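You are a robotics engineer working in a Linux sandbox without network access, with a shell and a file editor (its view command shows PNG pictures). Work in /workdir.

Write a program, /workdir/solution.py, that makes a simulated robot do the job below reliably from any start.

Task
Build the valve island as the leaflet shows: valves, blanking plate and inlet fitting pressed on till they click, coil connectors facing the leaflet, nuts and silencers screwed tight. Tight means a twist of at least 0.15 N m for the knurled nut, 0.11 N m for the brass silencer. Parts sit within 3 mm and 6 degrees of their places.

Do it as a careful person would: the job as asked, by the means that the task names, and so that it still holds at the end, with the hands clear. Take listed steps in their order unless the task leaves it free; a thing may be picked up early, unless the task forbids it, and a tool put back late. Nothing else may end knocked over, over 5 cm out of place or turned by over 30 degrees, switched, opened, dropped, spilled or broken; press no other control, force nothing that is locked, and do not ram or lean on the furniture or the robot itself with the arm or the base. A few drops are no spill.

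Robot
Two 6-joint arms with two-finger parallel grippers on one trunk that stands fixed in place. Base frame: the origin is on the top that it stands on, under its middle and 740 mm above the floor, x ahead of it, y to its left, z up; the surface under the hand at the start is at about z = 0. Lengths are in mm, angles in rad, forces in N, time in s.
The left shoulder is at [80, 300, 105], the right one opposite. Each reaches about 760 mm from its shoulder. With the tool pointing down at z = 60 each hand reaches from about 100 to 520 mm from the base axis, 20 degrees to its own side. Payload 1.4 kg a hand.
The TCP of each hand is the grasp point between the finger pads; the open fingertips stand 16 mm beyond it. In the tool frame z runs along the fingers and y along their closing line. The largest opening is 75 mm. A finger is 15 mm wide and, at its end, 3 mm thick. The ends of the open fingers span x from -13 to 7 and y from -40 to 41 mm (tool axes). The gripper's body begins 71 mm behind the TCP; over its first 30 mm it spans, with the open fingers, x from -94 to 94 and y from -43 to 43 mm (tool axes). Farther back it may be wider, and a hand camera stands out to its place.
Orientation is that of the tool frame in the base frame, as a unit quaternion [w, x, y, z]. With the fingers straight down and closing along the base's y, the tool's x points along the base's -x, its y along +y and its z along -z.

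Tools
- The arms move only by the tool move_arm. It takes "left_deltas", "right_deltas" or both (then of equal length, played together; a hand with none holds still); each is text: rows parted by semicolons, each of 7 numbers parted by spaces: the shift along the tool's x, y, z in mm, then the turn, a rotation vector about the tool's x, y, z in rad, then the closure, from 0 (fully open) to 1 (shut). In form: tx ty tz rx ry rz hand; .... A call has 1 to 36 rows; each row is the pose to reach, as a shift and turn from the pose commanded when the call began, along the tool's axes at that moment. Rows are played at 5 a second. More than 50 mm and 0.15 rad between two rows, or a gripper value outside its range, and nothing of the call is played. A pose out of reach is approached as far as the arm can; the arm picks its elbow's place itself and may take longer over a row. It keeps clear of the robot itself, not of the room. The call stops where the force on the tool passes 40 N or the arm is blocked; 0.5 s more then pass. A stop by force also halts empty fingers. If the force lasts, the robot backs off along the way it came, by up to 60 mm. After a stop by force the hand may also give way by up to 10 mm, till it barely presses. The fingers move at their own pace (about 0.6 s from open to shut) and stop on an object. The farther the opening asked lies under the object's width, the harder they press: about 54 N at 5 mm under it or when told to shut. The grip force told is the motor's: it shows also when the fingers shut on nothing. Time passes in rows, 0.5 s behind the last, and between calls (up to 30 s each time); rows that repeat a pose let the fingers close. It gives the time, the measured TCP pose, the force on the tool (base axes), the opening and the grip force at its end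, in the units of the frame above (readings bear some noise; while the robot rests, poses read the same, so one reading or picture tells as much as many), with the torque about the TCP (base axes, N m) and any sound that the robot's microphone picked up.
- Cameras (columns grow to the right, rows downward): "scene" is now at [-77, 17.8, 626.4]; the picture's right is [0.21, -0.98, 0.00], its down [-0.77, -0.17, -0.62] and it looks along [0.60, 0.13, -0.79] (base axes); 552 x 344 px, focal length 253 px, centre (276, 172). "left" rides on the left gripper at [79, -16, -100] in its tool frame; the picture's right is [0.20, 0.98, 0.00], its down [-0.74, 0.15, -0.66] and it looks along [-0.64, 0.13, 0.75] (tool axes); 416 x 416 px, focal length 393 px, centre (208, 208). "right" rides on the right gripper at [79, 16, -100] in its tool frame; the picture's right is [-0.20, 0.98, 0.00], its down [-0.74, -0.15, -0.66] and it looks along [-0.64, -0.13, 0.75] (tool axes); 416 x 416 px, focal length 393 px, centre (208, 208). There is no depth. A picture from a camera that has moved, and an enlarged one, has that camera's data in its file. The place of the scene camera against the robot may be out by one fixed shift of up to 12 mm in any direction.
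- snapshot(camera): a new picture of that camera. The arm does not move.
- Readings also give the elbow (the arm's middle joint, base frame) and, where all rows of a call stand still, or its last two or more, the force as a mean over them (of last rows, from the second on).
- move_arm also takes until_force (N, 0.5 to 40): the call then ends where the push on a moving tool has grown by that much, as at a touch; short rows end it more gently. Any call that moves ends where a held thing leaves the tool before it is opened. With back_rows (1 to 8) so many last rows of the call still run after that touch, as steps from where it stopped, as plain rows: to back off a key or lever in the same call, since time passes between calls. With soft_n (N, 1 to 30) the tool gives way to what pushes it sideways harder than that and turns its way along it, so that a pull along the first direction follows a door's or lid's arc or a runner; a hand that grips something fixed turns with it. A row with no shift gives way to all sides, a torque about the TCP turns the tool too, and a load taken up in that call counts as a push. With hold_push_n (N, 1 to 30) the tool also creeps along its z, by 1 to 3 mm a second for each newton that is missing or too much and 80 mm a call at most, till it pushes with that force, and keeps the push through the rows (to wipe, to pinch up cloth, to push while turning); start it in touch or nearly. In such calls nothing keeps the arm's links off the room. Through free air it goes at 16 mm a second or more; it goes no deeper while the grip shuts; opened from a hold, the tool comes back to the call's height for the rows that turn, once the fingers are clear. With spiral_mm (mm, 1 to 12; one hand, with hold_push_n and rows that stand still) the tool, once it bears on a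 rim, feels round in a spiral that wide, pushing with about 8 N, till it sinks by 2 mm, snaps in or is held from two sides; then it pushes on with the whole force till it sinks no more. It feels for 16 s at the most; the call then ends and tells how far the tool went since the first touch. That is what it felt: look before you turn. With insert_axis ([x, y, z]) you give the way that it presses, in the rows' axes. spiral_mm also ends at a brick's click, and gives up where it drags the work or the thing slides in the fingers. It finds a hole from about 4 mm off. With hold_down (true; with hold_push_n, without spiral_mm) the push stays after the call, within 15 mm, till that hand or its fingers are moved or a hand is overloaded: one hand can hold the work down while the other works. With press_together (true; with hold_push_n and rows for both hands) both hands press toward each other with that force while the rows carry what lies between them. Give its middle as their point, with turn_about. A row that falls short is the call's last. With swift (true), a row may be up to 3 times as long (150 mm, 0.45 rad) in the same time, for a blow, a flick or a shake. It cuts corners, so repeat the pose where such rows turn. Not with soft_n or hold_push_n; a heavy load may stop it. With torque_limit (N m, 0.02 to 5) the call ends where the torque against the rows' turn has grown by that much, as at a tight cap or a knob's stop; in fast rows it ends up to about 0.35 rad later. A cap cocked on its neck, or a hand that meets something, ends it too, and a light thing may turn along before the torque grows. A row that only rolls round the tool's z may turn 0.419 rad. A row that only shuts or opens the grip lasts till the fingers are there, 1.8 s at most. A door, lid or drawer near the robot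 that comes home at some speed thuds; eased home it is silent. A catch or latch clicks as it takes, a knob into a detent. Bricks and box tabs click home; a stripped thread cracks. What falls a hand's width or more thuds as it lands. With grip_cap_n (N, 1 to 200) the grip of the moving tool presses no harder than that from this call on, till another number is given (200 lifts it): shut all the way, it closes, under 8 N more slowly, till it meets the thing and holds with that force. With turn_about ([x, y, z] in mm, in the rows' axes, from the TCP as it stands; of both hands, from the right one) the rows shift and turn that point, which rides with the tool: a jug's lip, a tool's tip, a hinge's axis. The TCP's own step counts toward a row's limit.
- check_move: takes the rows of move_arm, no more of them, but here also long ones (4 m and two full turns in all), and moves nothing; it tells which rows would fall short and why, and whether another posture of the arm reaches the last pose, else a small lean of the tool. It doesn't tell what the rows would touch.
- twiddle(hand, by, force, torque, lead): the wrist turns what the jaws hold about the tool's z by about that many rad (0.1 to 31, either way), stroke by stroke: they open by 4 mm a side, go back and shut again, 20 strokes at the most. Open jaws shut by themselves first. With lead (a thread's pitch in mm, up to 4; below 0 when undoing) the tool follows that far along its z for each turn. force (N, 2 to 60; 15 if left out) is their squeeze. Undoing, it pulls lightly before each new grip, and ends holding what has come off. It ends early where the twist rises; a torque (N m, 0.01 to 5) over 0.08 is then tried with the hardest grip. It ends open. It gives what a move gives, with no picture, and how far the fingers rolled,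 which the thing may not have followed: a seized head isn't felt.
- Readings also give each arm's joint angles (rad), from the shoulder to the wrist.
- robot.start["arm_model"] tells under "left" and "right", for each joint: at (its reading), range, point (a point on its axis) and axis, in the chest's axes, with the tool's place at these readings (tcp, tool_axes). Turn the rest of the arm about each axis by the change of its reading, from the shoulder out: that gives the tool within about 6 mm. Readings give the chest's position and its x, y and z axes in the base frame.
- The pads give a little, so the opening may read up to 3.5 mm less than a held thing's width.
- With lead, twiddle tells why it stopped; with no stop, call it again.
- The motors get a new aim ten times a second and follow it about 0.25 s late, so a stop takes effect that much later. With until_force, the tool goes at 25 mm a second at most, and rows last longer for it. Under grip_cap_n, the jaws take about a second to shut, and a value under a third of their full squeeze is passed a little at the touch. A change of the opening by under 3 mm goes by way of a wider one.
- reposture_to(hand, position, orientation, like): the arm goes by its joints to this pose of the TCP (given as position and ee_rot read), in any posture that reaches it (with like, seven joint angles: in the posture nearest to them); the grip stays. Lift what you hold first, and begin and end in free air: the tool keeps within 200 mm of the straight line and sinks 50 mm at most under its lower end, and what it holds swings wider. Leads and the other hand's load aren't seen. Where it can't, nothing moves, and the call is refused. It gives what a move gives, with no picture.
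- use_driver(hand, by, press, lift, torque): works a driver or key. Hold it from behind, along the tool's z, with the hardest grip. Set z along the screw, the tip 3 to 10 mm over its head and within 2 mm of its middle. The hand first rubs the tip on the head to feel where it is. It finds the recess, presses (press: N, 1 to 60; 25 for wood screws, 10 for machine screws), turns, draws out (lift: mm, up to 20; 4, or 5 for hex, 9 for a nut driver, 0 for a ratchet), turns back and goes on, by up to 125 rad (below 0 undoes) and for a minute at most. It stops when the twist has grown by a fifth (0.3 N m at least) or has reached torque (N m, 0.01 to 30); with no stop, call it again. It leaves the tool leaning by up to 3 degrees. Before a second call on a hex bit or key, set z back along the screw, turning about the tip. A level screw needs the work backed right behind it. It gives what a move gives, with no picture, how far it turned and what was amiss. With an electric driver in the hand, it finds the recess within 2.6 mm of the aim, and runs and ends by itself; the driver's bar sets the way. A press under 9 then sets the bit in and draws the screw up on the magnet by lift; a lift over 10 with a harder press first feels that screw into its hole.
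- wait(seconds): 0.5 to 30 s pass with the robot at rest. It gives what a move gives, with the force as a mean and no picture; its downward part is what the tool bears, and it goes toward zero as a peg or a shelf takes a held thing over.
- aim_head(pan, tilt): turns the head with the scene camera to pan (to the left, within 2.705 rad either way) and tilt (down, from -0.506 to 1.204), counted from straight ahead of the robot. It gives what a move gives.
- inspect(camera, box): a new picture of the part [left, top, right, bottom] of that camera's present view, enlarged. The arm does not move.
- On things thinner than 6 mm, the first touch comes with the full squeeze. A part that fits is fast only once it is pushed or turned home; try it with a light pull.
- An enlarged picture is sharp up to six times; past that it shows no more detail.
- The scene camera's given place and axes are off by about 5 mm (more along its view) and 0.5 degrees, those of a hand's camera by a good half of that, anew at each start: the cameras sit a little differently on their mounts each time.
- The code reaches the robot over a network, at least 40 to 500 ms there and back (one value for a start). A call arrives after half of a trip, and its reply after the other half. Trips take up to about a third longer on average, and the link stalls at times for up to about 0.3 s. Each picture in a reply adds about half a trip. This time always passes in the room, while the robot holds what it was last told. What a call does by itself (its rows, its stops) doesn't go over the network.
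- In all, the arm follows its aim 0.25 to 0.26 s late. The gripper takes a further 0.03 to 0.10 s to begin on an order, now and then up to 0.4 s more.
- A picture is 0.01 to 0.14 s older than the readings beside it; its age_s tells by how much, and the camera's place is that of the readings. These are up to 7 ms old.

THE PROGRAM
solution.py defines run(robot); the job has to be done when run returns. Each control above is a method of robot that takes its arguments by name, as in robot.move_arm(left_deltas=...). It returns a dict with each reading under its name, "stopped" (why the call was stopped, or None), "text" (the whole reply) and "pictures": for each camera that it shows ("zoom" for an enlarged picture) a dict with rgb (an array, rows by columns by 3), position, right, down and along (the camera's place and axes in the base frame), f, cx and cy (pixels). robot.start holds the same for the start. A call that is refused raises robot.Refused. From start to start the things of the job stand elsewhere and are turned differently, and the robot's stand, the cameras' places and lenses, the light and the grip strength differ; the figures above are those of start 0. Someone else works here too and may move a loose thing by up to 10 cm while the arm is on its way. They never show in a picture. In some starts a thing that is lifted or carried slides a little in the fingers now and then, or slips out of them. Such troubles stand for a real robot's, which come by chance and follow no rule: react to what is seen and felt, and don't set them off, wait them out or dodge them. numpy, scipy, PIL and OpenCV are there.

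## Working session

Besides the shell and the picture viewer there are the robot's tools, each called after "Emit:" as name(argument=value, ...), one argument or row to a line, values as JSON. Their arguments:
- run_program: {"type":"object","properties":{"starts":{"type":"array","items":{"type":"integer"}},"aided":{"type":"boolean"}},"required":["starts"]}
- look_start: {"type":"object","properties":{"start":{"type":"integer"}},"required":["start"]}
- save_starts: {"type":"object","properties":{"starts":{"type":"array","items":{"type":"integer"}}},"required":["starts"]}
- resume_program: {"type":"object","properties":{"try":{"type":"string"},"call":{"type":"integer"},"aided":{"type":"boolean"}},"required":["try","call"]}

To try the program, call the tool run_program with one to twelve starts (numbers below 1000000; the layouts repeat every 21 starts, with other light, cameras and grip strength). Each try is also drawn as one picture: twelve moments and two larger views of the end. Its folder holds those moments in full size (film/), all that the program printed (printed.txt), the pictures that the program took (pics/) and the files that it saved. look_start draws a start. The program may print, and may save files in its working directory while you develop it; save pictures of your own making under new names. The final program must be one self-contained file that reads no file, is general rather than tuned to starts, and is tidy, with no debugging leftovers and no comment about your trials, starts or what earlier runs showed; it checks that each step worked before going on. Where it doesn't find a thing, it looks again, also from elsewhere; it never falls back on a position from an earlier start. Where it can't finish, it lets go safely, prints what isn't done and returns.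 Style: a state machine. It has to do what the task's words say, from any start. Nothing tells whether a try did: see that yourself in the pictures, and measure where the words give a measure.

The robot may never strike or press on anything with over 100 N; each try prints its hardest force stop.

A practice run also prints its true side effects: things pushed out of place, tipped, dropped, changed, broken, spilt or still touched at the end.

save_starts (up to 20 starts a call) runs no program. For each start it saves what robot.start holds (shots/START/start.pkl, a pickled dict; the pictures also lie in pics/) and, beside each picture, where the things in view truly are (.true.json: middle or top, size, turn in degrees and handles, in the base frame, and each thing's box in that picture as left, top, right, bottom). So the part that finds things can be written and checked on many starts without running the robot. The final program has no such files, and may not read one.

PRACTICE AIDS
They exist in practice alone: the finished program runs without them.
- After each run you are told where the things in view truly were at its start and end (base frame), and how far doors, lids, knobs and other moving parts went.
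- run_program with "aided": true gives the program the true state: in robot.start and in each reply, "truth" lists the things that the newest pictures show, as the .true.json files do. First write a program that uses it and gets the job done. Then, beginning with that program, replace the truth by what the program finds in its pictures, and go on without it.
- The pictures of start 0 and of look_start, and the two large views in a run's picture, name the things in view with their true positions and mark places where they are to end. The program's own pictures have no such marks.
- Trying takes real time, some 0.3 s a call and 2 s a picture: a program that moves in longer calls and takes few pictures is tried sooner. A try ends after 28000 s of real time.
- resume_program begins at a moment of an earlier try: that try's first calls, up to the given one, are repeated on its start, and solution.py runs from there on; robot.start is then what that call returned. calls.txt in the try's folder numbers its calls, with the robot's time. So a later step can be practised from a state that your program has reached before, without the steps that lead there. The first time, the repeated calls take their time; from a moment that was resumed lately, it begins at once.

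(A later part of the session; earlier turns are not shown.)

```bash
cd /workdir; ls; ls src; wc -l src/*
```

```text
__pycache__
calib.py
dev.py
e13
lg
lib.py
mont.py
pics
probe.py
rect.py
runs
shots
solution.py
src
start0
t1.py
t10.py
t11.py
t12.py
t13.py
t14.py
t2.py
t3.py
t4.py
t5.py
t6.py
t7.py
t8.py
t9.py
tmp
a_geom.py
b_shapes.py
c_parts.py
d_fit.py
e_arm.py
f_see.py
g_parts.py
h_world.py
i_plan.py
  104 src/a_geom.py
  138 src/b_shapes.py
   90 src/c_parts.py
  207 src/d_fit.py
  316 src/e_arm.py
   93 src/f_see.py
  203 src/g_parts.py
  106 src/h_world.py
  208 src/i_plan.py
 1465 total
```

```bash
cd /workdir; cat src/a_geom.py src/b_shapes.py src/c_parts.py
```

```text
"""Builds the valve island that the leaflet shows.

Lengths are in mm, angles in rad, poses are 4 x 4 matrices. The job is a state machine (class Job, at the
end of the file); above it stand the shapes, the vision, the arms and the planning that it uses.
"""
import functools
import itertools
import math
import re

import cv2
import numpy as np

cv2.setNumThreads(1)

# ----------------------------------------------------------------------------------------------------------
# Poses
# ----------------------------------------------------------------------------------------------------------

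DEG = math.pi / 180
UP = np.array([0.0, 0.0, 1.0])


def rx(a):
    c, s = math.cos(a), math.sin(a)
    return np.array([[1, 0, 0], [0, c, -s], [0, s, c]])


def ry(a):
    c, s = math.cos(a), math.sin(a)
    return np.array([[c, 0, s], [0, 1, 0], [-s, 0, c]])


def rz(a):
    c, s = math.cos(a), math.sin(a)
    return np.array([[c, -s, 0], [s, c, 0], [0, 0, 1]])


def rot(vector):
    return cv2.Rodrigues(np.asarray(vector, float))[0]


def rotvec(T):
    """Rotation vector of a pose or rotation matrix, exact for small angles too."""
    R = T[:3, :3]
    axis = np.array([R[2, 1] - R[1, 2], R[0, 2] - R[2, 0], R[1, 0] - R[0, 1]]) / 2
    sine, cosine = norm(axis), (np.trace(R) - 1) / 2
    if cosine < -0.9:
        return cv2.Rodrigues(np.ascontiguousarray(R))[0].ravel()
    return axis * (math.atan2(sine, cosine) / sine) if sine > 1e-12 else axis


def pose(R=None, p=(0, 0, 0)):
    T = np.eye(4)
    if R is not None:
        T[:3, :3] = R
    T[:3, 3] = p
    return T


def shift(x=0.0, y=0.0, z=0.0):
    return pose(None, (x, y, z))


def inv(T):
    return pose(T[:3, :3].T, -T[:3, :3].T @ T[:3, 3])


def apply(T, points):
    return np.asarray(points, float) @ T[:3, :3].T + T[:3, 3]


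def norm(v):
    return np.sqrt(np.sum(np.square(v), axis=-1))


def unit(v):
    return v / np.maximum(norm(v), 1e-12)[..., None]


def wrap(a):
    return (a + math.pi) % (2 * math.pi) - math.pi


def yaw_of(T):
    return math.atan2(T[1, 0], T[0, 0])


def nudge(T, d):
    """T shifted by d[:3] and turned about its own origin by d[3:], both in the outer frame's axes."""
    return pose(rot(d[3:]) @ T[:3, :3], T[:3, 3] + d[:3])


def offset(T, origin):
    """The d for which nudge(origin, d) is T."""
    return np.r_[T[:3, 3] - origin[:3, 3], rotvec(T[:3, :3] @ origin[:3, :3].T)]


def align(a, b):
    """The least rotation that takes the unit vector a to b."""
    axis = np.cross(a, b)
    return rot(unit(axis) * math.atan2(norm(axis), a @ b))


# ----------------------------------------------------------------------------------------------------------
# Shapes
# ----------------------------------------------------------------------------------------------------------

class Solid:
    """A convex body between two rings of corners. A smooth one shows its side edges only as an outline."""

    def __init__(self, low, high, colour=None, smooth=False, fillet=0.0):
        low, high = np.asarray(low, float), np.asarray(high, float)
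        n = len(low)
        self.corners, self.colour, self.smooth, self.fillet = np.vstack([low, high]), colour, smooth, fillet
        self.centre = self.corners.mean(0)
        self.radius = norm(self.corners - self.centre).max()
        self.faces = [[i, (i + 1) % n, n + (i + 1) % n, n + i] for i in range(n)]
        self.faces += [list(range(n)), list(range(n, 2 * n))]
        planes = []
        for face in self.faces:
            ring = self.corners[face]
            normal = unit(np.cross(ring - ring[0], np.roll(ring, -1, 0) - ring[0]).sum(0))
            normal = normal * np.sign(normal @ (ring.mean(0) - self.centre))
            planes.append([*normal, (ring @ normal).max()])
        self.planes = np.array(planes)
        edges = [(i, (i + 1) % n, i, n, 0) for i in range(n)]
        edges += [(n + i, n + (i + 1) % n, i, n + 1, 0) for i in range(n)]
        edges += [(i, n + i, i, (i - 1) % n, int(smooth)) for i in range(n)]
        self.edges = np.array(edges)

    def moved(self, T):
        return Solid(*np.split(apply(T, self.corners), 2), self.colour, self.smooth, self.fillet)

    def facing(self, eye):
        return self.planes[:, :3] @ eye > self.planes[:, 3]

    def seen_edges(self, eye):
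        """For each edge in sight: its two ends, and the shift to where its rounding makes it appear."""
        front = self.facing(eye)
        a, b = front[self.edges[:, 2]], front[self.edges[:, 3]]
        seen = np.where(self.edges[:, 4], a ^ b, a | b)
        ends, normals = self.corners[self.edges[seen, :2]], self.planes[self.edges[seen, 2:4], :3].sum(1)
        outward = np.cross(ends[:, 1] - ends[:, 0], ends[:, 0] - eye)
        outward = np.where((a ^ b)[seen, None], outward * np.sign(np.sum(outward * normals, 1))[:, None], normals)
        return np.concatenate([ends, (self.fillet * (unit(outward) - normals))[:, None]], 1)

    def hides(self, points, eye, grow):
        """Which points this body, grown on all sides, hides from the eye."""
        hidden = np.zeros(len(points), bool)
        rays = points - eye
        near = norm(np.cross(unit(rays), self.centre - eye)) < self.radius + 2 * max(grow, 0)
        if near.any():
            room = self.planes[:, 3] + grow - self.planes[:, :3] @ eye
            pace = rays[near] @ self.planes[:, :3].T
            t = room / np.where(np.abs(pace) < 1e-9, 1e-9, pace)
            enter = np.where(pace <= -1e-9, t, 0).max(1)
            hidden[near] = enter < np.where(pace > -1e-9, t, 1).min(1).clip(None, 1)
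        return hidden


def rectangle(x0, x1, y0, y1, z):
    return np.array([[x0, y0, z], [x1, y0, z], [x1, y1, z], [x0, y1, z]], float)


def circle(r, z, x=0.0, y=0.0, n=24, phase=0.0):
    a = phase + np.arange(n) * 2 * math.pi / n
    r = r / math.cos(math.pi / n) ** (0.7 if n > 6 else 1)
    return np.c_[x + r * np.cos(a), y + r * np.sin(a), np.full(n, float(z))]


def box(x0, x1, y0, y1, z0, z1, colour=None, fillet=0.0):
    return Solid(rectangle(x0, x1, y0, y1, z0), rectangle(x0, x1, y0, y1, z1), colour, fillet=fillet)


def drum(r, z0, z1, colour=None, x=0.0, y=0.0, top=None, n=24):
    return Solid(circle(r, z0, x, y, n), circle(top or r, z1, x, y, n), colour, smooth=True)


def hexagon(flats, z0, z1, colour):
    return Solid(*(circle(flats / 2, z, n=6, phase=math.pi / 2) for z in (z0, z1)), colour)


class Shape:
    """Solids, with flat marks on them: rings that run counter-clockwise as seen from outside, and a colour."""

    def __init__(self, solids, marks=()):
        self.solids, self.marks = list(solids), list(marks)
        self.corners = np.vstack([s.corners for s in self.solids])
        self.low, self.high = self.corners.min(0), self.corners.max(0)
        self.centre = (self.low + self.high) / 2
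        self.radius = norm(self.corners - self.centre).max()
        self.mark_normals = [np.cross(r[1] - r[0], r[2] - r[1]) for r, _ in self.marks]
        self.planes = np.vstack([s.planes for s in self.solids])
        self.first_planes = np.cumsum([0] + [len(s.planes) for s in self.solids[:-1]])
        self.stack_axis = np.ptp([s.centre for s in self.solids], axis=0).argmax()

    def rim(self):
        """Points all along the edges."""
        spacing = 3 + self.radius / 20
        points = np.vstack([np.linspace(a, b, int(norm(b - a) / spacing) + 2)
                            for s in self.solids for a, b in s.corners[s.edges[:, :2]]])
        points = np.vstack([self.corners, points])
        return points[np.unique(np.round(points / 2.5), axis=0, return_index=True)[1]]

    def distance(self, points):
        """A lower bound of each point's distance; below zero inside."""
        return np.maximum.reduceat(self.planes[:, :3] @ points.T - self.planes[:, 3:], self.first_planes).min(0)

    def seen_marks(self, eye):
        return [m for m, normal in zip(self.marks, self.mark_normals) if normal @ (eye - m[0][0]) > 0]

    def seen_edges(self, eye):
        rings = [np.stack([ring, np.roll(ring, -1, 0), 0 * ring], 1) for ring, _ in self.seen_marks(eye)]
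        return np.concatenate([s.seen_edges(eye) for s in self.solids] + rings)

    def hides(self, points, eye, grow):
        hidden = np.zeros(len(points), bool)
        if (norm(np.cross(unit(points - eye), self.centre - eye)) < self.radius + 2 * max(grow, 0)).any():
            for solid in self.solids:
                hidden |= solid.hides(points, eye, grow)
        return hidden


def gap(things, others, most=30.0):
    """The least distance between two lists of (shape, pose), as far as it is under most."""
    for (a, A, *_), (b, B, *_) in itertools.product(things, others):
        between = A[:3, :3] @ a.centre + A[:3, 3] - B[:3, :3] @ b.centre - B[:3, 3]
        if between @ between < (a.radius + b.radius + most) ** 2:
            D = inv(B) @ A
            for shape, points in ((b, apply(D, a.rim)), (a, (b.rim - D[:3, 3]) @ D[:3, :3])):
                points = points[((points > shape.low - max(most, 0)) & (points < shape.high + max(most, 0))).all(1)]
                if len(points):
                    most = min(most, shape.distance(points).min())
    return most


def lowest(things):
    return min((shape.corners @ T[2, :3]).min() + T[2, 3] for shape, T in things)


# ----------------------------------------------------------------------------------------------------------
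# The things of the job. A part's frame lies in the middle of its underside.
# ----------------------------------------------------------------------------------------------------------

DECK = 40.0
STATIONS = -115.0 + 46.0 * np.arange(5)
EXHAUSTS, INLET = (-165.0, 165.0), 118.0
STEM_Y, COIL_HOLE_Y = 19.1, -6.0
VALVE_COLOURS = ("blue", "red", "green", "yellow")


def manifold_shape():
    """Its x runs along it and its y toward the leaflet."""
    solids, marks = [box(-185, 185, -38, 38, 6, DECK, "steel")], []
    for x in STATIONS:
        marks.append((rectangle(x - 12.5, x + 12.5, -34, 34, DECK + 0.3), "black"))
        marks += [(circle(2.5, DECK + 0.3, x, y, 12), "steel") for y in (-9, 0, 9)]
        solids += [drum(r, DECK + 5, DECK + 7.2, "steel", x, y, r - 1.25, 12) for y, r in ((-20, 4), (20, 2.75))]
    for x in (*EXHAUSTS, INLET):
        marks += [(circle(5.25, DECK, x), "black"), (rectangle(x - 14, x + 14, -31.5, -22.5, DECK), "white")]
    return Shape(solids, marks)


def valve_shape(colour):
    return Shape([box(-12.9, 12.9, -35, 35, 0.4, 28, colour, 0.6), box(-12.9, 12.9, -34.5, 1.8, 28, 34, colour, 0.6),
                  drum(4.35, 28, 55.8, "steel", y=STEM_Y, n=16), drum(3.85, 55.8, 64.2, "steel", y=STEM_Y, n=16),
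                  drum(3.85, 64.2, 66, "steel", y=STEM_Y, top=3, n=16)],
                 [(rectangle(-11, 11, -31.1, -22.8, 34.1), "white"), (circle(2.85, 34.3, 0, -8, 12), "black")])


MANIFOLD = manifold_shape()
SHAPES = {colour: valve_shape(colour) for colour in VALVE_COLOURS}
SHAPES["plate"] = Shape([box(-12.9, 12.9, -35, 35, 0.4, 16, "grey", 0.6)],
                        [(rectangle(-11, 11, -31.1, -22.8, 16.1), "white")])
SHAPES["coil"] = Shape([box(-12, 12, -22, 10, 0, 28, "black", 1), box(-8.5, 8.5, 10, 22, 4, 24, "orange", 1.5)],
                       [(circle(4.8, 28, 0, COIL_HOLE_Y), "black")])
SHAPES["nut"] = Shape([drum(8, 0, 4, "steel"), drum(11.2, 4, 15.6, "steel")], [(circle(5.2, 16), "black")])
SHAPES["silencer"] = Shape([drum(4.5, 0, 9.5, "brass"), hexagon(18.2, 9.5, 17.2, "brass"),
                            drum(8.45, 17.2, 40.9, "bronze", top=8), drum(8, 40.9, 43, "bronze", top=6.5)])
SHAPES["fitting"] = Shape([drum(4.8, 1.5, 14.6, "steel"), hexagon(17.5, 14.6, 20.7, "steel"),
                           drum(8.83, 20.7, 36.5, "azure"), drum(8.3, 36.9, 39.7, "azure")],
                          [(circle(3.9, 40), "black")])
MAIN_COLOUR = {"plate": "grey", "coil": "black", "nut": "steel", "silencer": "bronze", "fitting": "azure",
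               **{colour: colour for colour in VALVE_COLOURS}}
COUNTS = {kind: {"coil": 4, "nut": 4, "silencer": 2}.get(kind, 1) for kind in SHAPES}
ROUND = ("nut", "silencer", "fitting")

MANIFOLD_EXTRAS = Shape([box(-208, 208, -32, 32, 0, 9, "black"), box(-135, 89, -53, -38, 12, 32, "blue")])
RACK = Shape([box(-73, 73, -15, 15, 0, 28, "steel")], [(circle(5.75, 28, x), "black") for x in (-44, 0, 44)])
SHEET, SHEET_SLOPE = Shape([box(-210, 210, 0, 298, -1, 0)]), 60 * DEG
EASEL = Shape([Solid(*([(x, -2, 0), (x, 195, 0), (x, 195, 266), (x, 148, 266)] for x in (-210, 210)), "any")])
POLE = Shape([drum(50, 0, 12, n=12), box(-33, 33, -33, 33, 12, 75),
              Solid(circle(20, 0, n=8), circle(18, 560, -150, n=8))])


@functools.lru_cache(maxsize=None)
def rest_poses(kind):
    """The ways in which a part can lie on the table with its middle over the origin; upright comes first."""
    ups = [(0, 0, 1), (1, 0, 0), (0, 0.51, -0.86) if kind in VALVE_COLOURS else (0, 1e-6, -1)]
    ups += [] if kind in ROUND else [(-1, 0, 0), (0, 1, 0), (0, -1, 0)]
    shape, turns = SHAPES[kind], [align(unit(np.array(up, float)), UP) for up in ups]
    return [pose(R, np.r_[-(R @ shape.centre)[:2], 0 if R[2, 2] == 1 else -lowest([(shape, pose(R))])]) for R in turns]


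def finger_shape(width):
    """The fingers at this opening, in the tool's frame; the two tips come first."""
    def ring(side, z, inner, outer):
        return [(x, side * (width / 2 + y), z) for x, y in (*inner, *outer)]

    tips, roots = [], []
    for side in (-1, 1):
        end = ring(side, 16, [(-4, -0.1), (7, -0.1)], [(5, 3.6), (-4, 3.6)])
        pad = ring(side, -11, [(-30.8, 0.5), (7, 0.5)], [(7, 7.7), (-22, 7.7)])
        root = ring(side, -60, [(-75, 0.5), (7, 0.5)], [(7, 26), (-65, 26)])
        tips.append(Solid(end, pad))
        roots.append(Solid(pad, root))
    return Shape(tips + roots)


GRIPPER = Shape([box(-99, 8, -43, 43, -92, -58), drum(32, -200, -92, x=-44, n=8)])
CAMERAS = {side: Shape([box(-13, 13, -14, 14, -15, 15).moved(pose(ry(-40 * DEG), (90, y, -115))),
                        Solid(rectangle(-17, -13, -12, 12, -136), rectangle(78, 88, y - 10, y + 10, -112))])
           for side, y in (("left", -18), ("right", 18))}
FOOT = Shape([box(-36, 36, -100, 100, 0, 8), drum(40, 8, 60, n=12), drum(58, 60, 140, n=12)])
LINKS = [Shape([box(-36, 36, -38, 38, -36, 264)]),
         Shape([box(-98, 45, -50, 50, -45, 90), box(-92, -28, -33, 33, 90, 278)]),
         Shape([box(-72, 34, -42, 42, -34, 108)])]
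```

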